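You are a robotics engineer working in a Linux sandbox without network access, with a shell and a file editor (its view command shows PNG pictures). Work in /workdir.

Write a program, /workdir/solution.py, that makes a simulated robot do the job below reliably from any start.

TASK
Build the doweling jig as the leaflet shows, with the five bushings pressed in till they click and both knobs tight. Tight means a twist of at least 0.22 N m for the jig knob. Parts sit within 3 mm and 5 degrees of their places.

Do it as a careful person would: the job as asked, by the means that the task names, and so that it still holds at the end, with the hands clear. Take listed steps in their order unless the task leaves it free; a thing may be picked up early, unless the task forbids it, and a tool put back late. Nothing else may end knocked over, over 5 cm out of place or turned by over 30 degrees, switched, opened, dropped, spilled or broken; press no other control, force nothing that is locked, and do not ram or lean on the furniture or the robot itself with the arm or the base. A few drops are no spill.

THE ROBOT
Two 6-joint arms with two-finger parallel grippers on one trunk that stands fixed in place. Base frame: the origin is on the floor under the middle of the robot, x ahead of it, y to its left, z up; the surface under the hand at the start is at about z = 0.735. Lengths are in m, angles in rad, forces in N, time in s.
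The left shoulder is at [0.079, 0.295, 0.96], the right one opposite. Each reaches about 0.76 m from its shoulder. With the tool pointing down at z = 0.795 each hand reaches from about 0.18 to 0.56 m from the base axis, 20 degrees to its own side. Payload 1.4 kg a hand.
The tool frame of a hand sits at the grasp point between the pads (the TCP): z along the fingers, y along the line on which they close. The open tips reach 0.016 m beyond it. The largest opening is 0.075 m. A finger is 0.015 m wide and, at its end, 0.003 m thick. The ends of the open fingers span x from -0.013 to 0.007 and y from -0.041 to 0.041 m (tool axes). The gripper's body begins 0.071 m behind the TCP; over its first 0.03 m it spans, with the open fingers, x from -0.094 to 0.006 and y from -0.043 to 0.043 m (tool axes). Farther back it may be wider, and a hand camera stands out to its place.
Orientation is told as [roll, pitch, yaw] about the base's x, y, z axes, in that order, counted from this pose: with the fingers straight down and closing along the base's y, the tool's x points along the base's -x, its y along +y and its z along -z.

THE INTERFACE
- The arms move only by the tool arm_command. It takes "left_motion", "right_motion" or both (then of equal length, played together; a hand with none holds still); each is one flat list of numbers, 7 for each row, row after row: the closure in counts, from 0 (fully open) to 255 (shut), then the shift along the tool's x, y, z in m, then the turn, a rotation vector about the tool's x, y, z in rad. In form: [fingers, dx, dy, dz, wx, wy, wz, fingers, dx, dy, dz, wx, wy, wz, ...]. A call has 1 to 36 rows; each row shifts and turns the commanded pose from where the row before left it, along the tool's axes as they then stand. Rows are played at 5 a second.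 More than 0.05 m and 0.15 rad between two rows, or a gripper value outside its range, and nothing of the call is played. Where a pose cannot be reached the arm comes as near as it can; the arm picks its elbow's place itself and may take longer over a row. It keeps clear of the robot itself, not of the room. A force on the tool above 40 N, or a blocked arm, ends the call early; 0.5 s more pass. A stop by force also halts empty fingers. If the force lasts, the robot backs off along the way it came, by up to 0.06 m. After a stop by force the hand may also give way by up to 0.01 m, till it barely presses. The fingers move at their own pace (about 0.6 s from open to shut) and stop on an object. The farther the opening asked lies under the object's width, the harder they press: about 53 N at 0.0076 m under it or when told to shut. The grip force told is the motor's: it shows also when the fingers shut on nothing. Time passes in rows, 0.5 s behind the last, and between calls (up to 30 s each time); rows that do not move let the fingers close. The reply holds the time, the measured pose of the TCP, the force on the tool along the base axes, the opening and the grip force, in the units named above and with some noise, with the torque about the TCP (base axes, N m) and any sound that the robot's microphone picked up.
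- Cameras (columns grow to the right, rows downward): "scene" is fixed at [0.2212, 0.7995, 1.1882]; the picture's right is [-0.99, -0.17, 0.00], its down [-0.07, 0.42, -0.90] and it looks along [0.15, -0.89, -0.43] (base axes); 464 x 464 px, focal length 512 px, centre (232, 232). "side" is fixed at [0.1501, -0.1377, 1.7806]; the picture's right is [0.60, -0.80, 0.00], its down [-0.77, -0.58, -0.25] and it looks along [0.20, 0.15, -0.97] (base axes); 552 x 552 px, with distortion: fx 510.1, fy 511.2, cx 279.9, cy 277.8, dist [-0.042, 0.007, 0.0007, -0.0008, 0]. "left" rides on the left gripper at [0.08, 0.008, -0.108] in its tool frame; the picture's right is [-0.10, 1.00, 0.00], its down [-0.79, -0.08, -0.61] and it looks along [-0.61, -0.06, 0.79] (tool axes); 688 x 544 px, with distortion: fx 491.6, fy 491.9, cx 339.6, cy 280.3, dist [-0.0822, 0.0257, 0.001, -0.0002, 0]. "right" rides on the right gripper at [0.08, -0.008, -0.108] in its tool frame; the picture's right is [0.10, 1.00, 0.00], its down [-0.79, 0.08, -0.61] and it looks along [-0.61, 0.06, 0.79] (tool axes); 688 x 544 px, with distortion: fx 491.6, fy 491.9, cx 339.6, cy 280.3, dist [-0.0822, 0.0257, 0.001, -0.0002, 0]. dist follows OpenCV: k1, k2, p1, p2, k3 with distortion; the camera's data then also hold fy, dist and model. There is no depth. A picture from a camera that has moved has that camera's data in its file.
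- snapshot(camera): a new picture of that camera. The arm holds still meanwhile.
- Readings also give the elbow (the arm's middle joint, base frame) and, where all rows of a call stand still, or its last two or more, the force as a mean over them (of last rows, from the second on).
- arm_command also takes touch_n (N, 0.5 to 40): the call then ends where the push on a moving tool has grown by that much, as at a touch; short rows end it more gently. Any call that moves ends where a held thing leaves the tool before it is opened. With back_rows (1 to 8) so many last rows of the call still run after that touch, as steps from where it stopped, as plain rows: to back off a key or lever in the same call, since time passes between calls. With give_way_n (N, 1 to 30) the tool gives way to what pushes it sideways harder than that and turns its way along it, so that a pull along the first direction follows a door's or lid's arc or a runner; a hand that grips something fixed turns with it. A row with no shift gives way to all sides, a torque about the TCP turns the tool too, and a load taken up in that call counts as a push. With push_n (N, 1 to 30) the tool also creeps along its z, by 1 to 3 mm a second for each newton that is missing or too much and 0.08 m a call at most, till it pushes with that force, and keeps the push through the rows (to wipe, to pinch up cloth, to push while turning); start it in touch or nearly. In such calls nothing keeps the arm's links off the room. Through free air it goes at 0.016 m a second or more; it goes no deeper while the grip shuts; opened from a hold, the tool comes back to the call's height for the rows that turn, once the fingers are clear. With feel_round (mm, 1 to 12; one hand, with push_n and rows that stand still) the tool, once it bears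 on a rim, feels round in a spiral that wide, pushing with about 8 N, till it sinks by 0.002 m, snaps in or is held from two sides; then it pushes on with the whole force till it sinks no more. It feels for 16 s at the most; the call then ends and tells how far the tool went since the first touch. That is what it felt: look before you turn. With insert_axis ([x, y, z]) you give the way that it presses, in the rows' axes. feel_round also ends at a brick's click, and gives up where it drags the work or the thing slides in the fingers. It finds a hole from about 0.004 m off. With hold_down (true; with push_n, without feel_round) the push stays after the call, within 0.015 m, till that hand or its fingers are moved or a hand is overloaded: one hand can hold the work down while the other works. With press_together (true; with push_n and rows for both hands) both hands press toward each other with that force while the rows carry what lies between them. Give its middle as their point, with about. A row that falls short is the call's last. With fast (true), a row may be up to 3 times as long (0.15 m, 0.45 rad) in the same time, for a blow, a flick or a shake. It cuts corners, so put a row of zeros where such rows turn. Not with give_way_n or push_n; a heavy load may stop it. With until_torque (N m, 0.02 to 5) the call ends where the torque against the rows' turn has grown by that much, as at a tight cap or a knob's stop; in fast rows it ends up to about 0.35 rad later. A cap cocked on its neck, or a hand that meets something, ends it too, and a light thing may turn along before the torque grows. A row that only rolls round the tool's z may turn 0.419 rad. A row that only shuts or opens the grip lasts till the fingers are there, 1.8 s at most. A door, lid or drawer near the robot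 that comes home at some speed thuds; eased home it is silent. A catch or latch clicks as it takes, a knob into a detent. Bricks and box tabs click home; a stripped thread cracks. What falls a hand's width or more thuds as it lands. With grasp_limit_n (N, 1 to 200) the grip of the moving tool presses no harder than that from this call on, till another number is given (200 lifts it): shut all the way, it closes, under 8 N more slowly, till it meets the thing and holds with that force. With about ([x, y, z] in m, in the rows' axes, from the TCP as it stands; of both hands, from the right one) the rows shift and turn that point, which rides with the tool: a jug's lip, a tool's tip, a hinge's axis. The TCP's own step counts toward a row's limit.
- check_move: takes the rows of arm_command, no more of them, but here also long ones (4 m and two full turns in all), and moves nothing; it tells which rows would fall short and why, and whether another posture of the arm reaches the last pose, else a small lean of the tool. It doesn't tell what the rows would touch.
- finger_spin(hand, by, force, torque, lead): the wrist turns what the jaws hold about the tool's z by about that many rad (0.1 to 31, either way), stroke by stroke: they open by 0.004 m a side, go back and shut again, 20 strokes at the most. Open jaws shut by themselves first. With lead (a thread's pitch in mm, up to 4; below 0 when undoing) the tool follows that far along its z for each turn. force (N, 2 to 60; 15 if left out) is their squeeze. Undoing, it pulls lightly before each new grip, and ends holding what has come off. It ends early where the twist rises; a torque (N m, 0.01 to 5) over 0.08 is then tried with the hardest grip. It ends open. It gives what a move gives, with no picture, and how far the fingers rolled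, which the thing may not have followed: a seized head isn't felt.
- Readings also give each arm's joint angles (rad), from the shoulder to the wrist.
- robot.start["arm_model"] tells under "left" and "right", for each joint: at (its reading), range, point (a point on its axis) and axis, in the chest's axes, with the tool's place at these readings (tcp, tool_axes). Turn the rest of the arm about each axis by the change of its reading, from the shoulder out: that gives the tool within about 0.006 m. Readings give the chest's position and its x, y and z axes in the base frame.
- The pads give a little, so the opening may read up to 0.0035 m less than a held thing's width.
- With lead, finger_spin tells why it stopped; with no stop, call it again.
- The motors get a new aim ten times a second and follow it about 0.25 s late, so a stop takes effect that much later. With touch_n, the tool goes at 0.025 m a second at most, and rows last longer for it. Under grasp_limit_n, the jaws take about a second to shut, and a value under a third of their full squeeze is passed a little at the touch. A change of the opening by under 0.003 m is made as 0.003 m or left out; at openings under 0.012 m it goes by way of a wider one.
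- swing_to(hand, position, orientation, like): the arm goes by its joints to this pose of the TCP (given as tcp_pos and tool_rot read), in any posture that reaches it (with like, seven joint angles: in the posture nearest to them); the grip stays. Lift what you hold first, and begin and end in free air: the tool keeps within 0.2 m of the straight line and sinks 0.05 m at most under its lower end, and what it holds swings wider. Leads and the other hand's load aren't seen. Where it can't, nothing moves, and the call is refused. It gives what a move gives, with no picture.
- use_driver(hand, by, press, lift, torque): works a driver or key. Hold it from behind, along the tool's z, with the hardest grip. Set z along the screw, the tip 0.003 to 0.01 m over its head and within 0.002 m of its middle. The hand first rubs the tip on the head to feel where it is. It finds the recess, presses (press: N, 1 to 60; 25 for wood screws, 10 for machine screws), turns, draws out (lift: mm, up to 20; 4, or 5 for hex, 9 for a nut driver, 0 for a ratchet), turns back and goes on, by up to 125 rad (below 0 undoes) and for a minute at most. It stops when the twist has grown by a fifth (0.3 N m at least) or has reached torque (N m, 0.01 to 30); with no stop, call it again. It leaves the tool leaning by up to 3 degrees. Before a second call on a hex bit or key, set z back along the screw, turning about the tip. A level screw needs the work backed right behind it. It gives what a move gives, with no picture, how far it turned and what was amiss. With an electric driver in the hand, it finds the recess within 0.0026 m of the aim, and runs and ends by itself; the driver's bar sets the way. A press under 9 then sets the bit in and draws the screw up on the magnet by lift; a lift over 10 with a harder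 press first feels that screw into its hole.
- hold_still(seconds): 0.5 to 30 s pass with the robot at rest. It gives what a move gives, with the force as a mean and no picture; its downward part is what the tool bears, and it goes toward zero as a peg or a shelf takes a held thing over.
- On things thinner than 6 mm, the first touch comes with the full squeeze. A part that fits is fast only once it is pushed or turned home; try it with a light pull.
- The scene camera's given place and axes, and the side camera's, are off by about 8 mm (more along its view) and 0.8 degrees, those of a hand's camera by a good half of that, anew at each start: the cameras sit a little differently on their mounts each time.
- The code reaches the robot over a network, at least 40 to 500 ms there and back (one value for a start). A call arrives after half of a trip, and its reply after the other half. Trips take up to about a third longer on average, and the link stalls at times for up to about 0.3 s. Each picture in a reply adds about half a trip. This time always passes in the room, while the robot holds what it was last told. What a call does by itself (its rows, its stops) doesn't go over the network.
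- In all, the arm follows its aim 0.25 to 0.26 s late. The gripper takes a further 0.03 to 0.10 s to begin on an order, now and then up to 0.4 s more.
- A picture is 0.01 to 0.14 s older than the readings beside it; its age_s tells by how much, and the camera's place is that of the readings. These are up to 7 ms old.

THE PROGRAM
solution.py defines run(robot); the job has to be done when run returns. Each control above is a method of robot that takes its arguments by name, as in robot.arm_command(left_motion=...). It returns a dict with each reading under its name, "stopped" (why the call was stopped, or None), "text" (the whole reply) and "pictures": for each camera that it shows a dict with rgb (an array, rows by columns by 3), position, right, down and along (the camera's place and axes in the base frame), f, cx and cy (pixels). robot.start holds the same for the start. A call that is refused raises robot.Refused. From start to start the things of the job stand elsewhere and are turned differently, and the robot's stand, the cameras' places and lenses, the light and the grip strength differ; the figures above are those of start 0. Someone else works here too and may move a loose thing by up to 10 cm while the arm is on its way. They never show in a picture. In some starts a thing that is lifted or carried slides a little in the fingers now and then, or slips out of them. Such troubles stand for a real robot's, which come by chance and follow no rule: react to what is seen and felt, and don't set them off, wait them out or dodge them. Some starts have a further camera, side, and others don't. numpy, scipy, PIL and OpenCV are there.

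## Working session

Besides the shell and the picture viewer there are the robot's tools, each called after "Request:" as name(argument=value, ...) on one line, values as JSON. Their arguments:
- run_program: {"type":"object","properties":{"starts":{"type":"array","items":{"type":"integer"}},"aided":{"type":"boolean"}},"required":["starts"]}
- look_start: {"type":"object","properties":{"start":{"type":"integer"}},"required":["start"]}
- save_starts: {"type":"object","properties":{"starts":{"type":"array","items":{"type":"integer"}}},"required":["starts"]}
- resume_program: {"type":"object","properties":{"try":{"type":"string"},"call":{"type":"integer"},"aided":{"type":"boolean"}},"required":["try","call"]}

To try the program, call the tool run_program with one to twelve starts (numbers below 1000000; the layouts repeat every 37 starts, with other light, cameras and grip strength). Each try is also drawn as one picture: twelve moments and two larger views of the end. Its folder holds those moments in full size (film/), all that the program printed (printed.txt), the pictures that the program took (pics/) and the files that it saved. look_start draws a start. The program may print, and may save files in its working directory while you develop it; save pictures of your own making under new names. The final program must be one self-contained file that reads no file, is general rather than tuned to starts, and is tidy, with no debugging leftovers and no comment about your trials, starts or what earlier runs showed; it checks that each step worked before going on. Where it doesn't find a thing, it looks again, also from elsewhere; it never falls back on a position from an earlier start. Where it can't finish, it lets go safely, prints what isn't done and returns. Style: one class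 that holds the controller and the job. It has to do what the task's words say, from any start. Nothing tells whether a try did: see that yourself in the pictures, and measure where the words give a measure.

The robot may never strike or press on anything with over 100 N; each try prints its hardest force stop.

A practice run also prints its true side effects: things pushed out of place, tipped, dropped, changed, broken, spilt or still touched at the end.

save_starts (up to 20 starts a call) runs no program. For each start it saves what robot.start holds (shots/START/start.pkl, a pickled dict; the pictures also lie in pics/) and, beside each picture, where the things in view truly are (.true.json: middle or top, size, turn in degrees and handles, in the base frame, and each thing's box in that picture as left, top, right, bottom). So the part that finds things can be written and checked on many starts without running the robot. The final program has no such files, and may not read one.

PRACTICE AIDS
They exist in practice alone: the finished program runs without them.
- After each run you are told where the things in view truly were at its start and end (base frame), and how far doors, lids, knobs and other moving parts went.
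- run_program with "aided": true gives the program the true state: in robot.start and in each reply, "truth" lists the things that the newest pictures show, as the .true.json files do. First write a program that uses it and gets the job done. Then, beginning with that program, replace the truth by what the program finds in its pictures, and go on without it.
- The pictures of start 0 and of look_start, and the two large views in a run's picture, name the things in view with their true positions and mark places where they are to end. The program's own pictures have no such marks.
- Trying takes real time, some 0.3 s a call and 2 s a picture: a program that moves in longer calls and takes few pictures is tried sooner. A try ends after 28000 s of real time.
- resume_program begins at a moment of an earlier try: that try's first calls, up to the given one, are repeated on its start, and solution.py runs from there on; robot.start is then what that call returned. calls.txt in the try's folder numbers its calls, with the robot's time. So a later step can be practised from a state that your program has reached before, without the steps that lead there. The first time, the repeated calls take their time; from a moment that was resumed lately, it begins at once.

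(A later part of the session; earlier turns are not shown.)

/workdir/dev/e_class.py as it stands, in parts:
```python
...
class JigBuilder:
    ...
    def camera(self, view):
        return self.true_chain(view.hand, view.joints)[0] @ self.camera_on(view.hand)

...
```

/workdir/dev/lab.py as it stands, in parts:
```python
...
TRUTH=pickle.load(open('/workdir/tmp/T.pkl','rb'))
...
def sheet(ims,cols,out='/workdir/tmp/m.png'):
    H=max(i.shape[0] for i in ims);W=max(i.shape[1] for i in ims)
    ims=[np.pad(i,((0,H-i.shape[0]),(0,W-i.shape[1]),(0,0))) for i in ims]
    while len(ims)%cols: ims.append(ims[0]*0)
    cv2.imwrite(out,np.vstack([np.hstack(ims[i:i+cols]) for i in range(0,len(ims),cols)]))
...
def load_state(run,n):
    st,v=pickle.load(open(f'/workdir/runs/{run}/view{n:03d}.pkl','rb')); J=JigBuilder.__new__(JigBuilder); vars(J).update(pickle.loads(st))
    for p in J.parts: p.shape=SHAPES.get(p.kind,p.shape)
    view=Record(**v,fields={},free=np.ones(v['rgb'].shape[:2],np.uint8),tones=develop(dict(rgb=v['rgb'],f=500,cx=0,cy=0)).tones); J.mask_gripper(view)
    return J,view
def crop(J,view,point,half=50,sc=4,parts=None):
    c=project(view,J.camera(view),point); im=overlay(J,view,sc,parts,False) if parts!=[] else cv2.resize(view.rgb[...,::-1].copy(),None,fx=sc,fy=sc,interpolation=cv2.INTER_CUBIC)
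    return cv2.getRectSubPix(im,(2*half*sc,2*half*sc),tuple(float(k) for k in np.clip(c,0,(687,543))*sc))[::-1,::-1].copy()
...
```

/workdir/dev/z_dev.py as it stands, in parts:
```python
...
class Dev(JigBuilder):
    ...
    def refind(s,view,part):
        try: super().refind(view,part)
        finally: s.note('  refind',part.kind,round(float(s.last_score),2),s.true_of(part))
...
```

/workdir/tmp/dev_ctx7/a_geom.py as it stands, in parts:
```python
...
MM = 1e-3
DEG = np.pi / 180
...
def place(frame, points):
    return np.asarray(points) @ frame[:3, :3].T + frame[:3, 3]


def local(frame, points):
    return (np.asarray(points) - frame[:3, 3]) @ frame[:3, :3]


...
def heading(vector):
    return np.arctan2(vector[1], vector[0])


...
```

```bash
cd /workdir; cat dev/i_act.py
```

```text
    # ------------------------------------------------------------ handling parts

    def held_by(self, hand):
        return [part for part in self.parts if part.parent == hand]

    def refind(self, view, part):
        """Fits a part that should lie before the hand anew. Raises a Mishap unless it lies about as was believed."""
        self.parts.remove(part)
        view.unexplained = self.unexplained(view)
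        way = rest_of(part)
        centre = place(part.frame, local(way.frame, TABLE * UP))
        turns = np.arange(-3, 4) * 2 * DEG if part.kind in FOOTPRINTS else way.turns
        found = self.identify([view], part.kind, [turned(part.frame, centre, turn) for turn in turns], 0.011)
        if found.score < FAINT:
            raise Lost(part, f"the {part.kind} is not where it was")
        self.parts.append(part)
        change = twist_between(part.frame, found.frame)
        part.frame = found.frame
        self.forget(part, on_bench(1.5 * MM, min(3 * DEG, MM / RADIUS[part.kind]) * (len(turns) > 1)))
        self.sight(view, part, 0.3)
        if abs(change[5]) > 9 * DEG and part.kind != "knob":
            raise Mishap(f"the {part.kind} has turned")

    def pick(self, move):
        """Takes the part as planned and lifts it."""
        part, hand = move.part, move.hand

        def aim(back):
            tool = self.where(part) @ move.take
            return shifted(tool, back * (-tool[:3, 2] if move.aslant else UP))

        self.set_jaws(hand, move.width + 2 * GAP + 0.014)
        self.go_to(hand, aim(HOVER))
        self.settle(hand, aim(0.03), 4 * MM, 6 * MM, tries=1)
        self.shunned.append((hand, aim(0)))
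        self.refind(self.look(hand), part)
        if self.margin(hand, aim(0)) < 0.01:
            raise Mishap(f"the {part.kind} is out of reach in this grip")
        self.set_jaws(hand, move.width + 2 * GAP)
        if (self.settle(hand, aim(0.025), 2 * MM, 5 * MM) > 3 or self.settle(hand, aim(0.008), 1 * MM, 3 * MM) > 4
                or self.settle(hand, aim(0), 1 * MM, 1 * MM, tries=3, step=3 * MM) > 3.5):
            raise Mishap(f"the hand did not get to the {part.kind}")
        squeeze = move.width - self.work_jaws(hand, 0)
        if not move.least < squeeze < 4.5 * MM:
            self.work_jaws(hand, move.width + 2 * GAP)
            raise Mishap(f"the fingers did not get the {part.kind} squarely")
        self.shunned.pop()
        self.carried, move.origin = move, part.frame
        nominal, tool = inverse(move.hold), self.tool(hand)
        move.grasp = shifted(nominal, (local(tool, part.frame[:3, 3]) - nominal[:3, 3]) * (1, 0, 1))
        part.parent, part.frame = hand, move.grasp
        self.forget(part, HOLD_SPREADS[0])
        self.steer(hand, [shifted(tool, 0.008 * UP + back * (-tool[:3, 2] if move.aslant else UP)) for back in (0, HOVER)], 0.025, rest=0)

    def check_hold(self, move):
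        """Looks at the held part; it counts as slid in the fingers if that explains the picture clearly better.
        Returns the view."""
        part, hand = move.part, move.hand
        if self.reading[hand + "_gripper_width"] < move.width - 6 * MM:
            raise Lost(part, f"the {part.kind} slipped out")
        view = self.look(hand)
        before, best = self.memory(), (-1,)
        for slid, spread in enumerate(HOLD_SPREADS):
            if best[0] < 0.8 - 0.06 * slid:
                self.recall(before)
                part.frame = move.grasp
                self.forget(part, spread + np.repeat([0, 0.2 * move.roll], 3))
                best = max(best, (max(self.sight(view, part, 0.4), 0.35) - 0.08 * slid, slid, self.memory()), key=lambda fit: fit[0])
        self.recall(best[2])
        if best[1]:
            move.grasp = part.frame
        return view

    def see_jig(self, view):
        """Corrects the place of the bed and of what stands on it, as this hand sees them."""
        self.loosen(self.bed, np.array([0.6 * MM, 0.6 * MM, 0, 0, 0, 0.3 * DEG]))
        if self.sight(view, self.bed, 0.7) < 0.7:
            doubt = self.doubt.copy()
            self.loosen(self.bed, np.array([6 * MM, 6 * MM, 0, 0, 0, 3 * DEG]))
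            share = self.sight(view, self.bed, 0.6)
            if share < 0.6:
                self.doubt = doubt
            if share < 0.4 and len(self.visible_edges(view, self.bed)[0]) > 60:
                raise Lost(self.bed, "the bed is not where it was")
        for part in self.parts:
            if part.kind in ("spacer", "bar") and part.parent is self.bed:
                self.sight(view, part, 0.6)

    def look_past(self, move, view, tool):
        """Sees the jig from where, beside this pose, the held bar hides it least."""
        def shown(beside):
            supposed = Record(**{**vars(view), "joints": self.joints_for(move.hand, beside)})
            return sum(len(self.visible_edges(supposed, seat.part)[0]) for seat in self.seats if seat.kind == "spacer")

        besides = [shifted(tool, self.bed.frame[:3, :3] @ (x, y, 0.015)) for x in (0, -0.04, 0.04, -0.08, 0.08) for y in (-0.05, 0.05)]
        besides = [beside for beside in besides if np.isfinite(self.rate(move.hand, beside[None], OPEN, move.part, 0))]
        if besides:
            self.steer(move.hand, [max(besides, key=shown)], 0.025, rest=2)
            self.see_jig(self.check_hold(move))
            self.steer(move.hand, [tool], 0.025)

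    def feed(self, move, goal, entry, end, most_rubs=2):
        """Lets the held part down toward its goal in short, soft steps, keeping it centred, and rubs it about where
        it catches. Returns the height at which it is left."""
        part, hand = move.part, move.hand
        tip = (0, 0, -SHANK * MM * (part.kind in HEADS and goal[2, 2] > 0.7))
        heights, rubs, idle = [], 0, self.lead(hand)
        while True:
            heights.append(place(self.where(part), tip)[2] - place(goal, tip)[2])
            height = heights[-1]
            most = np.r_[7 * MM, 7 * MM, (18 if end + 3 * MM < height < entry - 3 * MM else 12) * MM, np.full(3, 2 * DEG)]
            stalled = len(heights) > 3 and heights[-4] - height < MM and idle[2] - self.lead(hand)[2] > most[2] - 3 * MM
            if height < end or stalled and (rubs == most_rubs or height < end + 2 * MM) or len(heights) > 40:
                return height
            if stalled:
                rubs, heights = rubs + 1, []
                shares, base = np.arange(1, 33) / 33, twisted(self.read_tool(hand), idle)
                offsets = [(3 + 3 * rubs) * MM * np.sin(np.pi * share)**0.7 * rot_z(6 * np.pi * share)[:, 0] for share in shares]
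                self.play({hand: self.rows(hand, [shifted(base, offset - 9 * MM * UP) for offset in offsets])})
                continue
            step = 3 * MM if abs(height - entry) < 5 * MM else 8 * MM
            aim = shifted(goal, max(height - step, end - 4 * MM) * UP) @ inverse(part.frame)
            if self.steer(hand, [aim], leads=(idle - most, idle + most)):
                return height

    def let_go(self, move):
        self.relax(move.hand)
        self.carried = None
        self.work_jaws(move.hand, move.width + 2 * LET_GO)

    def rise(self, hand, height=0.03):
        self.steer(hand, [shifted(self.tool(hand), height * UP)], rest=0)

    def put_down(self, move, goal):
        """Sets the held part down on the bench; one that has slid too far to be set straight is left to tip over."""
        part, hand = move.part, move.hand

        def aim(above):
            if not self.allows(move, [goal @ inverse(part.frame)]):
                part.frame = inverse(move.hold)
            return shifted(goal, above * UP) @ inverse(part.frame)

        self.travel(hand, aim(0.03))
        self.check_hold(move)
        self.settle(hand, aim(0.008), 2 * MM, 3 * MM)
        self.feed(move, goal, 0.003, MM, 0)
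        self.let_go(move)
        part.parent, part.frame = None, goal
        self.forget(part, on_bench(3 * MM, 5 * DEG))
        self.rise(hand, HOVER)

    def seat_frame(self, seat, index):
        """Where the part belongs, in the bed's frame; a bushing's hole goes with the bar."""
        frame = seat.frames[index].copy()
        if seat.kind in HEADS:
            bar = next(part for part in self.parts if part.kind == "bar")
            frame[:2, 3] = place(bar.frame, (frame[0, 3] * np.sign(bar.frame[0, 0]), 0, 0))[:2]
        return frame

    def insert(self, move, seat):
        """Brings the held part over its seat and feeds it onto its pegs or stud, or into its hole."""
        part, hand = move.part, move.hand
        end = 6 * MM if seat.kind in HEADS or seat.kind == "knob" else 1.5 * MM
        ends = [(0, 0, -SHANK * MM)] if seat.kind in HEADS else [(0, 0, 0)]
        if seat.kind in ("bar", "fence", "stop"):
            ends = [(0.7 * RADIUS[seat.kind] * side, 0, 0) for side in (-1, 1)]

        def goal():
            return self.bed.frame @ self.seat_frame(seat, move.goal)

        def aim(above):
            return shifted(goal(), (seat.entry + above) * UP) @ inverse(part.frame)

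        self.travel(hand, aim(0.022))
        for _ in range(4):
            self.settle(hand, aim(0.01), 3 * MM, 4 * MM)
            view = self.check_hold(move)
            self.look_past(move, view, aim(0.01)) if part.kind == "bar" else self.see_jig(view)
            if not self.allows(move, [aim(0), aim(end - seat.entry)]):
                break
            self.settle(hand, aim(0.003), 1 * MM, 2 * MM, place(part.frame, ends), 3)
            self.see_jig(self.check_hold(move))
            self.settle(hand, aim(0.002), 0.7 * MM, 1.5 * MM, place(part.frame, ends))
            if self.feed(move, goal(), seat.entry, end + 2 * MM * (seat.kind == "knob")) < end + 2.5 * MM:
                return
            self.relax(hand)
            self.steer(hand, [aim(0.01)], 0.008)
            self.loosen(self.bed, np.array([2 * MM, 2 * MM, 0, 0, 0, DEG]))
        self.shunned.append((hand, aim(end - seat.entry)))
        raise Mishap(f"the {part.kind} would not go to its place")

    def suppose_seated(self, seat, part, frame):
        """From now on the part counts as standing at this frame of the bed, or as much higher as it rests unfastened."""
        part.parent, part.frame, seat.part = self.bed, shifted(frame, seat.proud * UP), part
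        self.forget(part, np.r_[np.array([0.4, 0.4, 2]) * MM, np.array([0.05, 0.05, 20 if seat.kind == "knob" else 0.2]) * DEG])

    def leave_seated(self, move, seat):
        """Lets the part go, and sees that it stays at its seat."""
        part, hand = move.part, move.hand
        self.let_go(move)
        self.suppose_seated(seat, part, self.seat_frame(seat, move.goal))
        if seat.kind == "knob":
            self.work_jaws(hand, 0.05)
        share = self.sight(self.look(hand), part, 0.4)
        self.rise(hand, max(seat.entry + 0.012, 0.035))
        self.confirm(seat, share)

    def confirm(self, seat, share=0.0):
        """Makes sure, by more looks if need be, that the seat's part is there and is down."""
        part, height = seat.part, seat.frames[0, 2, 3] + seat.proud
        for _ in range(2):
            if share < 0.55 or part.frame[2, 3] > height + 3 * MM:
                for view in self.look_at(place(self.where(part), (0, 0, 0.01)), 0.08):
                    self.see_jig(view)
                    share = self.sight(view, part, 0.4)
                    self.shunned.append((view.hand, self.tool(view.hand)))
        if share < 0.45 or part.frame[2, 3] > height + 4.5 * MM:
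            seat.part = None
            raise Lost(part, f"the {part.kind} did not stay at its place")
        if seat.kind != "knob":
            part.frame[2, 3] = height
            self.forget(part, np.array([0.4 * MM, 0.4 * MM, 0.1 * MM, 0.05 * DEG, 0.02 * DEG, 0.2 * DEG]))

    # ------------------------------------------------------------ pressing and screwing

    def lean_on(self, hand, tools, point, force, rest=2, **options):
        """Goes through these poses while pressing down on the point."""
        aims = [chain(hand, self.loaded(hand, tool, point, force))[0] for tool in tools]
        return self.play({hand: self.rows(hand, aims, 0.03)}, rest, **options)

    def press(self, seat):
        """Presses the bushing in with the shut fingertips, harder and harder, till it clicks."""
        part = seat.part

        def top():
            return place(self.where(part), (0, 0, HEAD * MM))

        tools = facing(top(), ALL_ROUND, (0, -8, 8, -14, 14, -20, 20, -28, 28))
        corners = np.array([(x, 0, FINGER_TIP) for x in (FINGER_FRONT, FINGER_HEEL[-1])]) * MM
        lowest = np.exp(-tools[:, 2, :3] @ corners.T / MM)
        tips = lowest @ corners / lowest.sum(1, keepdims=True)
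        tools = tools @ np.array([pose(-tip) for tip in tips])
        options = [(cost + 4 * (1 + tool[2, 2]) + 0.3 * abs(solve_joints(hand, tool) - self.joints(hand)).max(), hand, index)
                   for hand in HANDS for index, (tool, cost) in enumerate(zip(tools, self.rate(hand, tools, 0, part, 0.03)))]
        for cost, hand, index in sorted(options):
            if np.isfinite(cost) and joint_margin(self.loaded(hand, tools[index], top(), 38)) > 0.02:
                break
        else:
            raise Mishap(f"no hand can press the {part.kind}")
        offset, tip = shifted(tools[index], -top()), tips[index]
        self.set_jaws(hand, 0.035)
        self.go_to(hand, shifted(offset, top() + 0.02 * UP))
        self.see_jig(self.look(hand))
        self.set_jaws(hand, 0)
        self.play({hand: []}, rest=2)
        self.settle(hand, shifted(offset, top() + 0.005 * UP), 1.2 * MM, 2 * MM, [tip], step=0.008)
        self.steer(hand, [shifted(offset, top() - 0.002 * UP)], 3 * MM)
        start, self.heard = self.tool(hand), ""
        for force in (8, 16, 22, 27, 31, 35, 38) * int(place(start, tip)[2] < top()[2] + 6 * MM):
            stopped = self.lean_on(hand, [start], place(start, tip), force)
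            if stopped or self.clicked() or norm((place(self.tool(hand), tip) - top())[:2]) > 7 * MM:
                break
        self.play({hand: self.rows(hand, [self.as_read(hand, shifted(start, up * UP)) for up in (0, 0.025)], 0.03)}, rest=0)
        if not self.clicked():
            self.shunned.append((hand, start))
            self.suppose_seated(seat, part, self.seat_frame(seat, 0))
            self.confirm(seat)
            raise Mishap(f"the {part.kind} did not click")
        part.frame = shifted(part.frame, -seat.proud * UP)

    def clicked(self):
        return "snap" in self.heard or "click" in self.heard

    def free_arc(self, hand, part, tools):
        """For poses that follow each other around the knob: the costs along the arc from each, for half a turn."""
        costs = self.rate(hand, tools, 0.05, part, 0.01)
        return costs[..., (np.arange(tools.shape[-3])[:, None] + np.arange(31)) % tools.shape[-3]]

    def best_stroke(self, part):
        """The hand, its first pose in the knob's frame and the angle for the best way to turn the knob."""
        frame, best = pose(self.where(part)[:3, 3]), (0.0,)
        holds = np.array([pose(axes=rot_z(-step * ARC_STEP)) for step in range(60)]) @ KNOB_HOLDS[:, None]
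        for hand in HANDS:
            costs = self.free_arc(hand, part, frame @ holds)
            worth = np.arange(31) / (1 + 0.5 * costs.cumsum(-1) / np.arange(1, 32) + 0.15 * np.maximum.accumulate(costs, -1))
            lean, first, steps = np.unravel_index(worth.argmax(), worth.shape)
            if worth.max() > best[0]:
                best = worth.max(), hand, holds[lean, first], steps * ARC_STEP
        if not best[0]:
            raise Mishap("no hand can turn the knob")
        return best[1:]

    def stroke(self, hand, axis, angle, piece, force, limit):
        """Turns the gripped knob clockwise, piece by piece, pressing on it so that the bed stays put.
        Returns how far it went, and the twists that were felt; it stops at the limit."""
        start, twists, done = self.tool(hand), [], 0.0
        if force:
            self.lean_on(hand, [start], axis, force, rest=0)
        while done < angle - DEG and (not twists or twists[-1] < limit):
            angles = np.linspace(done, min(done + piece, angle), int(np.ceil(min(piece, angle - done) / (7.5 * DEG))) + 1)[1:]
            guard = {"until_torque": 0.2} if piece > 10 * DEG else {}
            stopped = self.lean_on(hand, [turned(start, axis, -a) for a in angles], axis, force, **guard)
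            twists.append(limit if stopped else self.reading[hand + "_torque"][2])
            done = angles[-1]
        self.relax(hand)
        return wrap(heading(start[:3, 1]) - heading(self.tool(hand)[:3, 1]) - np.pi / 2) + np.pi / 2, twists

    def start_knob(self, move, seat):
        """Gives the knob, still in the grip it came in, its first turn, so that the thread takes."""
        part, hand = move.part, move.hand
        axis = self.where(part)[:3, 3]
        costs = self.free_arc(hand, part, np.array([turned(self.tool(hand), axis, -step * ARC_STEP) for step in range(60)]))[0]
        self.stroke(hand, axis, np.isfinite(costs[1:].cumsum()).sum() * ARC_STEP, np.pi, 3, 0.3)
        move.goal = np.argmax(seat.frames[:, :3, 0] @ self.bed.frame[:3, :3].T @ self.where(part)[:3, 0])

    def see_knob(self, hand, part):
        view = self.look(hand)
        self.see_jig(view)
        self.loosen(part, (0, 0, MM, 0, 0, 20 * DEG))
        return self.sight(view, part, 0.5)

    def screw_down(self, seat):
        """Runs the knob down its stud stroke by stroke, and tightens it."""
        part, seated = seat.part, seat.frames[0, 2, 3]
        hand, hold, angle = self.best_stroke(part)
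        self.set_jaws(hand, 0.05)
        self.go_to(hand, shifted(hold, self.where(part)[:3, 3] + 0.025 * UP))
        self.see_knob(hand, part)
        drag, snug, total, tightenings = [0.03], False, 0.0, 0
        while total < 20 * np.pi and tightenings < 3:
            axis = self.where(part)[:3, 3]
            self.settle(hand, shifted(hold, axis), 2 * MM, 2 * MM, tries=3)
            if self.work_jaws(hand, 0) < 0.033:
                self.work_jaws(hand, 0.05)
                self.rise(hand)
                raise Mishap("the fingers missed the knob")
            near, idle = part.frame[2, 3] < seated + 2.3 * MM, np.median(drag)
            if snug:
                went, twists = self.stroke(hand, axis, min(angle, 45 * DEG), 3 * DEG, 22, idle + TIGHT)
            else:
                went, twists = self.stroke(hand, axis, angle, 45 * DEG if near else np.pi, 12 * near, idle + 0.2)
                drag += twists
            tight = snug and max(twists) > idle + (TIGHT if not tightenings else 0.7 * TIGHT)
            tightenings += snug and max(twists) > idle + 0.2
            snug, before, total = max(twists) >= idle + 0.2, total, total + max(went, 10 * DEG)
            part.frame = twisted(part.frame, np.array([0, 0, -PITCH * went / (2 * np.pi), 0, 0, -went]))
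            part.frame[2, 3] = max(part.frame[2, 3], seated)
            self.work_jaws(hand, 0.05)
            if snug or total // (3 * np.pi) > before // (3 * np.pi):
                self.see_knob(hand, part)
            if tight:
                self.rise(hand)
                if part.frame[2, 3] > seated + 2.5 * MM:
                    raise Mishap("the knob jammed before it was down")
                return
            back = [shifted(turned(hold, np.zeros(3), -a), self.where(part)[:3, 3]) for a in np.linspace(went, 0, 2 + int(went / 0.3))[1:]]
            self.play({hand: self.rows(hand, [self.as_read(hand, tool) for tool in back], fast=True)}, fast=True)
        self.rise(hand)
        raise Mishap("the knob did not get tight")
```

```bash
cd /workdir; cat runs/019_start23/printed.txt | cut -c1-210 | sed -n 1,400p | grep -v "found \|sightings" | head -90
```

```text
[22 61s]   look_at [0.53 0.25 0.74] 0.1 ['left']
[22 61s]   sight medium bushing 0.57 in tool [-0.19 -0.06  0.43] [ 0.24 -0.04 -0.66]
[22 61s] survey 130 s real; lacking []
[22 61s] == checkpoint stop
[22 61s] plan stop right cost 0.2 stage False lean 20>20 roll 0 aslant 0 0s
[26 69s]   sight stop 0.97 in tool [-0.28 -0.01  0.67] [ 0.42 -0.05  0.67]
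[26 69s]   refind stop 1.55 TRUE [0.421, -0.371, 0.749] y-166.0 t0
[33 79s]   picked stop width 21.1/22 53.4
[36 85s]   sight stop 0.94 in tool [-0.69  0.08 -1.3 ] [ 0.04 -0.88 -0.06]
[36 85s]   sight bed 0.85 in tool [-2.9   0.01 -0.75] [-0.07 -0.07  0.06]
[39 88s]   sight stop 0.95 in tool [-0.91  0.13 -0.26] [ 0.09 -0.29 -0.1 ]
[39 88s]   sight bed 0.84 in tool [-0.67 -0.2  -0.07] [-0.06 -0.02  0.09]
[48 100s]   feed 6 calls from [ 0.33  0.59 16.58] [ 0.04 -0.11 -0.02] to [0.65 0.86 0.72] [-0.2, 0.5, 0.4] TRUE [0.425, -0.02, 0.782] y-97.0 t0
[51 102s]   sight stop 0.95 in tool [-1.09  0.32  0.31] [-0.07 -0.13  0.2 ]
[52 104s] == checkpoint fence
[52 104s] plan fence right cost 2.1 stage False lean 28>25 roll 12 aslant 0 2s
[55 112s]   sight fence 0.96 in tool [ 0.64 -0.03 -1.32] [ 0.07  0.08 -0.04]
[55 112s]   refind fence 1.18 TRUE [0.554, -0.01, 0.751] y90.0 t0
[62 122s]   picked fence width 19.5/20 53.3
[65 125s]   sight fence 0.90 in tool [-1.44  0.03 -1.95] [ 0.04 -0.86  0.47]
[65 125s]   sight bed 0.95 in tool [ 0.22 -0.54 -0.52] [ 0.07  0.09 -0.  ]
[69 130s]   sight fence 0.95 in tool [-0.66 -0.03 -1.63] [ 0.34 -0.43  0.23]
[69 130s]   sight bed 0.95 in tool [-0.32  0.73 -0.36] [-0.14  0.03 -0.19]
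[82 159s]   feed 11 calls from [ 0.35 -0.11 16.76] [-0.15 -0.18  0.14] to [14.48  2.49  1.13] [-0.8, -1.4, -0.4] TRUE [0.474, -0.09, 0.785] y84.0 t1
[85 162s]   sight fence 0.29 in tool [0. 0. 0.] [0. 0. 0.]
[89 169s]   look_at [ 0.46 -0.09  0.78] 0.08 ['right']
[89 169s]   sight bed 0.64 in tool [0. 0. 0.] [0. 0. 0.]
[89 169s]   sight bed 0.64 in tool [-1.88 -0.79  0.28] [ 0.15 -0.28  0.07]
[89 169s]   sight fence 0.03 in tool [0. 0. 0.] [0. 0. 0.]
[92 173s]   look_at [ 0.46 -0.09  0.78] 0.08 ['right']
[92 173s]   sight bed 0.92 in tool [ 1.88 -0.87 -0.97] [ 0.09 -0.    0.22]
[92 173s]   sight fence 0.09 in tool [0. 0. 0.] [0. 0. 0.]
Trying again: the fence did not stay at its place.
[92 173s] MISHAP the fence did not stay at its place
[97 183s]   look_at [ 0.46 -0.09  0.73] 0.2 ['right']
[101 191s]   look_at [0.56 0.01 0.73] 0.2 ['left']
[105 200s]   look_at [ 0.56 -0.19  0.73] 0.2 ['right']
[108 204s]   look_at [ 0.36 -0.19  0.73] 0.2 ['right']
[111 208s]   look_at [0.36 0.01 0.73] 0.2 ['right']
[130 236s] survey 74 s real; lacking []
[130 236s] plan fence right cost 8.0 stage [ 0.34 -0.17] lean 45>45 roll 0 aslant 0 13s
[134 270s]   refind fence 0.19 TRUE [0.474, -0.09, 0.783] y84.0 t0
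[134 270s]   picked fence width 42.0/20 0.1
Trying again: the fence is not where it was.
[134 270s] MISHAP the fence is not where it was
[139 276s]   look_at [ 0.74 -0.49  0.73] 0.2 ['right']
[142 280s]   look_at [ 0.84 -0.39  0.73] 0.2 ['right']
[142 280s]   look_at [ 0.84 -0.59  0.73] 0.2 []
[145 284s]   look_at [ 0.64 -0.59  0.73] 0.2 ['right']
[148 291s]   look_at [ 0.64 -0.39  0.73] 0.2 ['right']
[167 321s] survey 52 s real; lacking ['fence']
Trying again: no fence was found.
[167 321s] MISHAP no fence was found
[187 362s] survey 63 s real; lacking ['fence']
Trying again: no fence was found.
[187 362s] MISHAP no fence was found
[207 406s] survey 80 s real; lacking ['fence']
Trying again: no fence was found.
[207 406s] MISHAP no fence was found
[227 449s] survey 84 s real; lacking []
[227 449s] plan fence right cost 9.8 stage False lean 46>40 roll 25 aslant 1 14s
[231 486s]   sight fence 0.40 in tool [2.66 0.75 0.15] [-0.4   0.1   0.25]
[231 486s]   refind fence 0.34 TRUE [0.474, -0.09, 0.783] y84.0 t0
[240 498s]   picked fence width 28.1/20 0.1
Trying again: the fingers did not get the fence squarely.
[240 498s] MISHAP the fingers did not get the fence squarely
[242 501s] plan fence right cost 8.4 stage False lean 45>45 roll 6 aslant 0 13s
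[245 518s]   refind fence 0.24 TRUE [0.474, -0.09, 0.783] y84.0 t0
[245 518s]   picked fence width 42.0/20 0.1
Trying again: the fence is not where it was.
[245 518s] MISHAP the fence is not where it was
[250 524s]   look_at [ 0.72 -0.49  0.73] 0.2 ['right']
[253 528s]   look_at [ 0.82 -0.39  0.73] 0.2 ['right']
[253 528s]   look_at [ 0.82 -0.59  0.73] 0.2 []
[256 533s]   look_at [ 0.62 -0.59  0.73] 0.2 ['right']
[259 539s]   look_at [ 0.62 -0.39  0.73] 0.2 ['right']
[278 569s] survey 59 s real; lacking ['fence']
Stopped: no fence was found.
Not done: fence, spacer, spacer, bar, small bushing, medium bushing, large bushing, medium bushing, small bushing, washer, washer, knob, knob.
```

```bash
cd /workdir; cat runs/019_start11/printed.txt | cut -c1-210 | grep -n "MISHAP\|SLID\|feed\|plan\|checkpoint\|picked\|!" | head -60; cat tmp/fl.py; cat tmp/held2.py
```

```text
17:[18 21s] == checkpoint stop
18:[18 21s] plan stop right cost 0.2 stage False lean 20>20 roll 0 aslant 0 0s
21:[28 69s]   picked stop width 21.2/22 52.1
26:[40 84s]   feed 5 calls from [-0.29  0.54 14.7 ] [-0.08  0.23  0.03] to [ 0.25  0.83 -0.03] [-0.1, 0.0, 1.7] TRUE [0.424, -0.119, 0.781] y-97.0 t1
28:[44 88s] == checkpoint fence
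29:[44 88s] plan fence right cost 0.3 stage False lean 5>5 roll 0 aslant 0 1s
32:[55 104s]   picked fence width 19.6/20 52.6
37:[78 146s]   feed 13 calls from [ 0.13  0.14 16.09] [ 0.08 -0.05 -0.01] to [ 8.34 -1.09 12.81] [0.9, -0.4, 2.4] TRUE [0.468, -0.203, 0.797] y83.0 t2
42:[102 183s]   feed 12 calls from [-1.65 -0.81 14.39] [0.01 0.06 0.24] to [ 5.49 -0.44 13.58] [0.7, 1.4, 2.8] TRUE [0.464, -0.202, 0.798] y84.0 t3
47:[125 219s]   feed 12 calls from [-0.03  0.09 15.19] [ 0.06  0.01 -0.3 ] to [ 1.68 -0.52 12.86] [1.6, -0.7, 3.2] TRUE [0.461, -0.204, 0.797] y83.0 t1
52:[147 254s]   feed 12 calls from [-0.54 -0.05 15.63] [0.04 0.07 0.02] to [ 2.34 -0.78 12.8 ] [-0.4, -1.6, 3.9] TRUE [0.462, -0.204, 0.797] y83.0 t1
54:[149 256s] MISHAP the fence would not go to its place
56:[158 271s]   feed 3 calls from [0.84 0.61 5.13] [ 0.08 -0.1  -0.19] to [1.22 0.3  0.73] [1.4, 0.6, 1.0] TRUE [0.556, -0.148, 0.751] y-88.0 t1
57:[161 275s] plan fence right cost 0.4 stage False lean 5>5 roll 0 aslant 0 1s
60:[172 289s]   picked fence width 19.6/20 52.3
65:[193 323s]   feed 13 calls from [-0.05  0.18 15.8 ] [ 0.08  0.25 -0.19] to [ 5.04  0.42 13.49] [0.4, 0.7, 4.3] TRUE [0.466, -0.183, 0.797] y-96.0 t1
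70:[214 357s]   feed 12 calls from [-0.27 -0.27 15.71] [-0.02  0.05 -0.19] to [ 5.44  2.2  13.25] [-1.2, 0.6, 2.5] TRUE [0.466, -0.18, 0.797] y-97.0 t1
75:[237 394s]   feed 12 calls from [-0.54 -0.12 14.56] [ 0.07  0.13 -0.03] to [ 3.2   0.91 13.36] [0.7, 0.2, 4.6] TRUE [0.464, -0.183, 0.797] y-97.0 t1
80:[259 428s]   feed 13 calls from [-0.51  0.17 16.73] [0.13 0.36 0.07] to [ 8.    0.34 13.44] [-2.3, -0.2, 2.7] TRUE [0.469, -0.183, 0.797] y-97.0 t1
82:[261 431s] MISHAP the fence would not go to its place
84:[268 439s]   feed 2 calls from [-0.67 -0.64  8.6 ] [-0.29 -0.01 -0.01] to [0.99 1.62 0.88] [0.6, -0.1, 0.2] TRUE [0.558, -0.147, 0.751] y-88.0 t0
85:[271 443s] plan fence right cost 0.7 stage False lean 25>25 roll 0 aslant 0 1s
88:[280 460s]   picked fence width 19.2/20 51.5
93:[301 495s]   feed 12 calls from [ 0.38 -0.35 15.39] [ 0.1  -0.01  0.08] to [13.55 -0.09 -0.  ] [-0.6, 0.0, 3.7] TRUE [0.473, -0.198, 0.784] y-97.0 t3
103:[311 506s] MISHAP the fence did not stay at its place
111:[347 554s] MISHAP no fence was found
114:[367 598s] MISHAP no fence was found
117:[387 640s] MISHAP no fence was found
120:[407 678s] MISHAP no fence was found
# fl.py run hand n0 n1 : tcp, lead, force per call
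exec(open('/workdir/dev/lab.py').read())
run,hand,a,b=sys.argv[1],sys.argv[2],int(sys.argv[3]),int(sys.argv[4]); L=load_log(run)
def rt(o): r,p,y=o[hand+'_tool_rot']; return pose(o[hand+'_tcp_pos'],rot_z(y)@rot_y(p)@rot_x(r)@DOWN)
C=rt(L[0][3]); np.set_printoptions(precision=1)
for n,call,kw,o in L[1:]:
    if call!='arm_command': continue
    rows=np.reshape(kw.get(hand+'_motion',[]),(-1,7))
    for r in rows: C=C@pose(r[1:4],rot(r[4:]))
    t=twist_between(rt(o),C)
    if a<=n<=b and len(rows): print(n,len(rows),rt(o)[:3,3]/MM,'lead',t[:3]/MM,t[3:]/DEG,'F',o[hand+'_force'],'w',round(o[hand+'_gripper_width']/MM,1),(o['stopped'] or '')[:0])
    if len(rows) and (o['stopped'] or 'out of reach' in o['text']): C=rt(o)
exec(open('/workdir/dev/lab.py').read())
ims=[]
for a in sys.argv[1:]:
    run,n=a.split(':'); J,v=load_state(run,int(n)); p=[p for p in J.parts if p.parent==v.hand][0]
    J.forget(p,np.array((.8,.4,.8,.4,.5,.4))*np.repeat([MM,DEG],3)); J.sight(v,p,.3)
    c=J.where(p,v)[:3,3]; ims.append((crop(J,v,c,65,3,[]),crop(J,v,c,65,3,[p])))
sheet([i[0] for i in ims]+[i[1] for i in ims],len(ims))
```

```bash
cd /workdir; sed -n 29,47p runs/019_start11/printed.txt | cut -c1-200; ls runs/019_start11 | head -40; python3 tmp/fl.py 019_start11 right 58 80
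```

```text
[44 88s] plan fence right cost 0.3 stage False lean 5>5 roll 0 aslant 0 1s
[47 94s]   sight fence 0.91 in tool [-0.32 -0.11 -0.01] [-0.01 -0.1   0.18]
[47 94s]   refind fence 1.0 TRUE [0.555, -0.149, 0.751] y-88.0 t0
[55 104s]   picked fence width 19.6/20 52.6
[58 112s]   sight fence 0.98 in tool [ 0.08  0.03 -0.93] [-0.02  0.38  0.2 ]
[58 112s]   sight bed 0.97 in tool [ 0.7  -1.21 -1.16] [ 0.18  0.14 -0.05]
[61 115s]   sight fence 0.98 in tool [ 0.07  0.03 -0.87] [-0.02  0.37  0.19]
[61 115s]   sight bed 0.97 in tool [-0.31 -0.78 -0.58] [ 0.08 -0.09  0.07]
[78 146s]   feed 13 calls from [ 0.13  0.14 16.09] [ 0.08 -0.05 -0.01] to [ 8.34 -1.09 12.81] [0.9, -0.4, 2.4] TRUE [0.468, -0.203, 0.797] y83.0 t2
[82 149s]   sight fence 0.98 in tool [ 0.06  0.01 -0.79] [-0.02  0.35  0.14]
[82 149s]   sight bed 0.97 in tool [ 0.1   0.65 -0.38] [ 0.01  0.02 -0.17]
[85 152s]   sight fence 0.98 in tool [ 0.07 -0.   -0.8 ] [-0.03  0.31  0.14]
[85 152s]   sight bed 0.97 in tool [-0.21 -0.25  0.14] [ 0.02 -0.05 -0.05]
[102 183s]   feed 12 calls from [-1.65 -0.81 14.39] [0.01 0.06 0.24] to [ 5.49 -0.44 13.58] [0.7, 1.4, 2.8] TRUE [0.464, -0.202, 0.798] y84.0 t3
[105 185s]   sight fence 0.98 in tool [ 0.06  0.   -0.76] [-0.02  0.32  0.09]
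[105 185s]   sight bed 0.97 in tool [ 0.33 -0.03 -0.28] [-0.02  0.07  0.35]
[108 188s]   sight fence 0.98 in tool [ 0.06  0.   -0.75] [-0.02  0.36  0.08]
[108 188s]   sight bed 0.97 in tool [-0.17 -0.54 -0.23] [ 0.04 -0.05  0.02]
[125 219s]   feed 12 calls from [-0.03  0.09 15.19] [ 0.06  0.01 -0.3 ] to [ 1.68 -0.52 12.86] [1.6, -0.7, 3.2] TRUE [0.461, -0.204, 0.797] y83.0 t1
calls.txt
cp018.pkl
cp044.pkl
film
film.png
log.pkl
pics
printed.txt
solution.py
v022.jpg
v031.jpg
v033.jpg
v043.jpg
v047.jpg
v058.jpg
v061.jpg
v082.jpg
v085.jpg
v105.jpg
v108.jpg
v129.jpg
v132.jpg
v153.jpg
v164.jpg
v175.jpg
v179.jpg
v197.jpg
v201.jpg
v218.jpg
v221.jpg
v241.jpg
v245.jpg
v265.jpg
v274.jpg
v283.jpg
v285.jpg
v304.jpg
v308.jpg
v311.jpg
view022.pkl
59 2 [ 458.3 -194.   812. ] lead [-0.1 -0.8  0.2] [ 0.  -0.   0.1] F [0.8, -0.2, 0.2] w 19.6 
60 2 [ 459.  -194.7  811.7] lead [-0.1 -0.9  0.6] [-0.1 -0.2 -0.1] F [0.6, 0.1, -0.6] w 19.6 
62 2 [ 459.  -194.3  810.6] lead [ 0.4 -1.1  1.3] [ 0.  -0.3 -0.4] F [0.5, 0.3, 0.2] w 19.6 
63 2 [ 458.2 -194.5  809.5] lead [ 1.7 -1.1  3. ] [ 0.2 -0.4 -0.5] F [-0.9, -0.3, -0.9] w 19.6 
64 2 [ 458.4 -195.3  810.1] lead [ 2.8 -0.3  4.2] [ 0.2 -0.4 -0.3] F [-0.1, 0.4, -0.3] w 19.6 
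65 2 [ 459.8 -194.4  811.4] lead [ 2.5 -0.4  4.1] [ 0.1 -0.3 -0.3] F [-0.2, 0.3, -1.6] w 19.6 
66 2 [ 460.2 -194.6  811. ] lead [ 1.8 -0.3  1.5] [-0.  -0.  -0.2] F [-1.8, -0.1, -0.1] w 19.6 
67 2 [ 460.5 -193.8  809.2] lead [ 0.8 -1.   0.2] [-0.  -0.  -0.2] F [-1.1, -1.1, -1.3] w 19.6 
68 2 [ 461.6 -194.2  808.7] lead [-1.3 -1.3 -2.3] [-0.1  0.2 -0.1] F [0.9, 1.0, 1.6] w 19.6 
69 2 [ 461.2 -194.1  808.6] lead [-3.  -1.7 -5.3] [-0.3  0.8 -0.2] F [1.0, 0.9, 2.6] w 19.6 
70 2 [ 460.7 -194.5  808.6] lead [-4.  -1.7 -7.9] [-0.4  1.4 -0.2] F [-0.5, 0.1, 2.3] w 19.6 
71 33 [ 462.8 -196.8  808.3] lead [ 1.3  1.2 -4.6] [0.4 0.2 0. ] F [-1.2, -0.1, 1.4] w 19.6 
72 2 [ 462.5 -195.3  807.9] lead [-1.7  2.1 -7.3] [0.6 1.1 0.1] F [0.1, 0.3, 1.7] w 19.6 
73 2 [ 461.9 -195.3  807.9] lead [-3.9  2.9 -7.9] [0.7 1.5 0.1] F [-1.5, -0.9, 2.2] w 19.6 
74 2 [ 461.8 -195.3  807.6] lead [-4.4  3.7 -7.6] [0.8 1.2 0. ] F [-3.1, -1.4, 1.5] w 19.6 
75 33 [ 468.5 -197.5  808.5] lead [-2.8  0.8 -5.8] [ 0.5  1.1 -0.4] F [-0.9, -1.3, 1.7] w 19.6 
76 2 [ 467.6 -195.8  808.3] lead [-3.6  2.1 -7.7] [ 0.7  1.4 -0.4] F [-1.4, -0.7, 2.7] w 19.6 
77 2 [ 467.5 -195.2  807.9] lead [-4.4  2.9 -7.5] [ 1.   1.4 -0.4] F [-3.3, -1.6, 2.0] w 19.6 
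78 2 [ 467.7 -195.5  808.2] lead [-4.7  3.9 -8.2] [ 1.   1.6 -0.2] F [0.9, -0.4, 2.4] w 19.6 
79 2 [ 468.  -195.9  808.7] lead [-0.3  0.4 -0.5] [ 0.4  0.2 -0. ] F [1.6, -0.2, 1.2] w 19.6 
80 3 [ 457.4 -195.5  811.8] lead [1.8 1.4 7. ] [ 0.4 -0.9 -0.1] F [-0.5, -0.2, -0.7] w 19.6 
```

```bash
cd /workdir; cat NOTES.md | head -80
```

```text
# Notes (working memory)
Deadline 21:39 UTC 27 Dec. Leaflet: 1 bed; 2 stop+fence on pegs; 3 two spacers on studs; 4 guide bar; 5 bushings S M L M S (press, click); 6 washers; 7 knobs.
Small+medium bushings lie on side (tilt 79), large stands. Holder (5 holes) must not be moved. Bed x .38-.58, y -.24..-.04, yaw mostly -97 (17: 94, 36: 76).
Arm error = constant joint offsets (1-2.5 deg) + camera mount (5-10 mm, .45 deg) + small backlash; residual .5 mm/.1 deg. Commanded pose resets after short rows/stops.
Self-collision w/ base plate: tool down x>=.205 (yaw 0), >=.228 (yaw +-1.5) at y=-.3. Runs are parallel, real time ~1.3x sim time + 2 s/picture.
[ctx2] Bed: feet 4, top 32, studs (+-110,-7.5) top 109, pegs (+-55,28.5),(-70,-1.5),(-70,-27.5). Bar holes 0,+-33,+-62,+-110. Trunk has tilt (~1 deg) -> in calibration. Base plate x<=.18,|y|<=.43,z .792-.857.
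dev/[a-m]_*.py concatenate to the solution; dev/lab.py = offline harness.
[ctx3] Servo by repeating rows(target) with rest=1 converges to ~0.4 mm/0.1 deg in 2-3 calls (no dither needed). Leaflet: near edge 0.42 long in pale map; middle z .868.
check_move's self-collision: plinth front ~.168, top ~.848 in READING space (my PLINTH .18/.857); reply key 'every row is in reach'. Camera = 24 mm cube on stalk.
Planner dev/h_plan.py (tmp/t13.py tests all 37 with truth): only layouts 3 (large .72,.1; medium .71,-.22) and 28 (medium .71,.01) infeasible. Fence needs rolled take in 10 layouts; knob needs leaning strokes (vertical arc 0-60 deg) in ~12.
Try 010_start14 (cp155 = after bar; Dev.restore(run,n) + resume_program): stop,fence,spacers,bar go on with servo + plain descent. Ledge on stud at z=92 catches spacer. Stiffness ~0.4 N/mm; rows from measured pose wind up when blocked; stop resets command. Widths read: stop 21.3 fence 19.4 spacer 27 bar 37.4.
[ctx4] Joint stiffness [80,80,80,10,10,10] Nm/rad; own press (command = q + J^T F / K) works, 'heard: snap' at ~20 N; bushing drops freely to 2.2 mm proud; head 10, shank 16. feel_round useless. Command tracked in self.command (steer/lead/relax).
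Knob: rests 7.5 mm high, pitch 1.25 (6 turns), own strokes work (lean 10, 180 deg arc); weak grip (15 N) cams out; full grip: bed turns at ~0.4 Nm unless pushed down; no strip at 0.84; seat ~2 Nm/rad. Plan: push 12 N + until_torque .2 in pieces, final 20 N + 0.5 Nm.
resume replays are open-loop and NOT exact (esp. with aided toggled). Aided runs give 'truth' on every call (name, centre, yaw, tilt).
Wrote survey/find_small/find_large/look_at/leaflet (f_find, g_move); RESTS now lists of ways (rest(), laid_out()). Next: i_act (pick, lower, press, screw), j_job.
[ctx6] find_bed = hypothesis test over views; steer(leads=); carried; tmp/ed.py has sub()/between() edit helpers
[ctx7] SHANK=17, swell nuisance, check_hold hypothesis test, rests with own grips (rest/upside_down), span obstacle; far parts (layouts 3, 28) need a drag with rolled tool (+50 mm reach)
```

```bash
cd /workdir; cat > tmp/show.py <<'E'
import sys,cv2,numpy as np
ims=[cv2.imread(f'/workdir/runs/{a.split(":")[0]}/v{int(a.split(":")[1]):03d}.jpg') for a in sys.argv[1:]]
while len(ims)%2: ims.append(ims[0]*0)
cv2.imwrite('/workdir/tmp/m.png',np.vstack([np.hstack(ims[i:i+2]) for i in range(0,len(ims),2)]))
E
python3 tmp/show.py 019_start11:47 019_start11:61 019_start11:308 019_start11:285
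```

```text
(no output)
```

View /workdir/tmp/m.png

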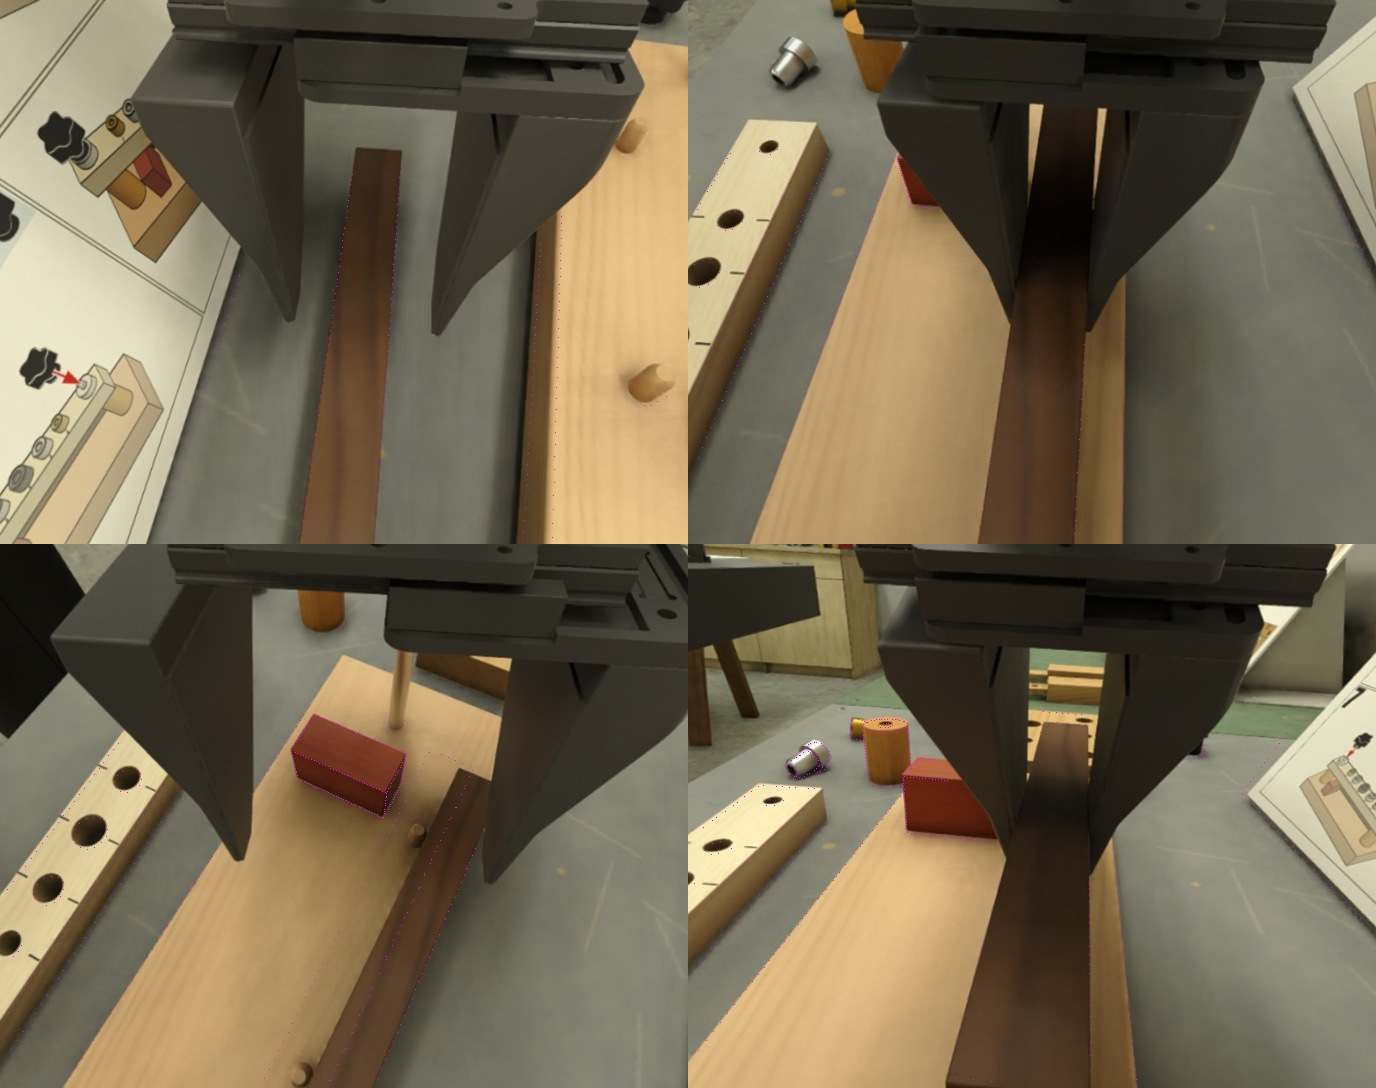

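```bash
cd /workdir; cat > tmp/q1.py <<'E'
exec(open('/workdir/dev/lab.py').read())
ims=[]
for run,n in ('019_start11',47),('019_start11',164),('019_start23',55),('019_start11',274):
    J,v=load_state(run,n); p=[p for p in J.parts if p.kind=='fence'][0]
    print(run,p.frame[:3,3]/MM, heading(p.frame[:3,0])/DEG, 'bed',J.bed.frame[:3,3]/MM,heading(J.bed.frame[:3,0])/DEG)
    J.refind(v,p); print('  after',p.frame[:3,3]/MM, heading(p.frame[:3,0])/DEG)
    ends=place(p.frame,[(0.085,0,.03),(-0.085,0,.03)]); e=ends[np.argmax(local(J.camera(v),ends)[:,2])]
    ims.append(crop(J,v,e,50,4))
for s in 11,23: print([ (t['name'],t['centre'],t['yaw'],t['size']) for t in TRUTH[s] if t['name'] in('jig bed','jig fence')])
sheet(ims,4)
E
python3 tmp/q1.py
```

```text
019_start11 [ 548.43 -152.79  735.  ] 92.0 bed [ 424.64 -192.46  735.27] -96.9165327087441
  after [ 549.92 -158.72  735.01] 91.58553446992934
019_start11 [ 549.92 -158.72  735.01] 91.58553446992934 bed [ 425.05 -192.48  735.36] -96.67662661483469
  after [ 551.43 -159.43  734.98] 91.58821252016732
019_start23 [554.36 -10.   735.  ] 90.27543909007272 bed [432.21 -89.22 735.4 ] -96.60293560939182
  after [555.46  -7.89 735.1 ] 90.31321564664128
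019_start11 [ 551.43 -159.43  734.98] 91.58821252016732 bed [ 424.97 -192.49  735.39] -96.83426324960274
  after [ 550.43 -146.13  735.17] 91.69446456019786
[('jig bed', [0.432, -0.19, 0.79], -97.0, [0.28, 0.11, 0.109]), ('jig fence', [0.555, -0.149, 0.751], -88.0, [0.17, 0.02, 0.032])]
[('jig bed', [0.432, -0.09, 0.79], -97.0, [0.28, 0.11, 0.109]), ('jig fence', [0.554, -0.01, 0.751], 90.0, [0.17, 0.02, 0.032])]
```

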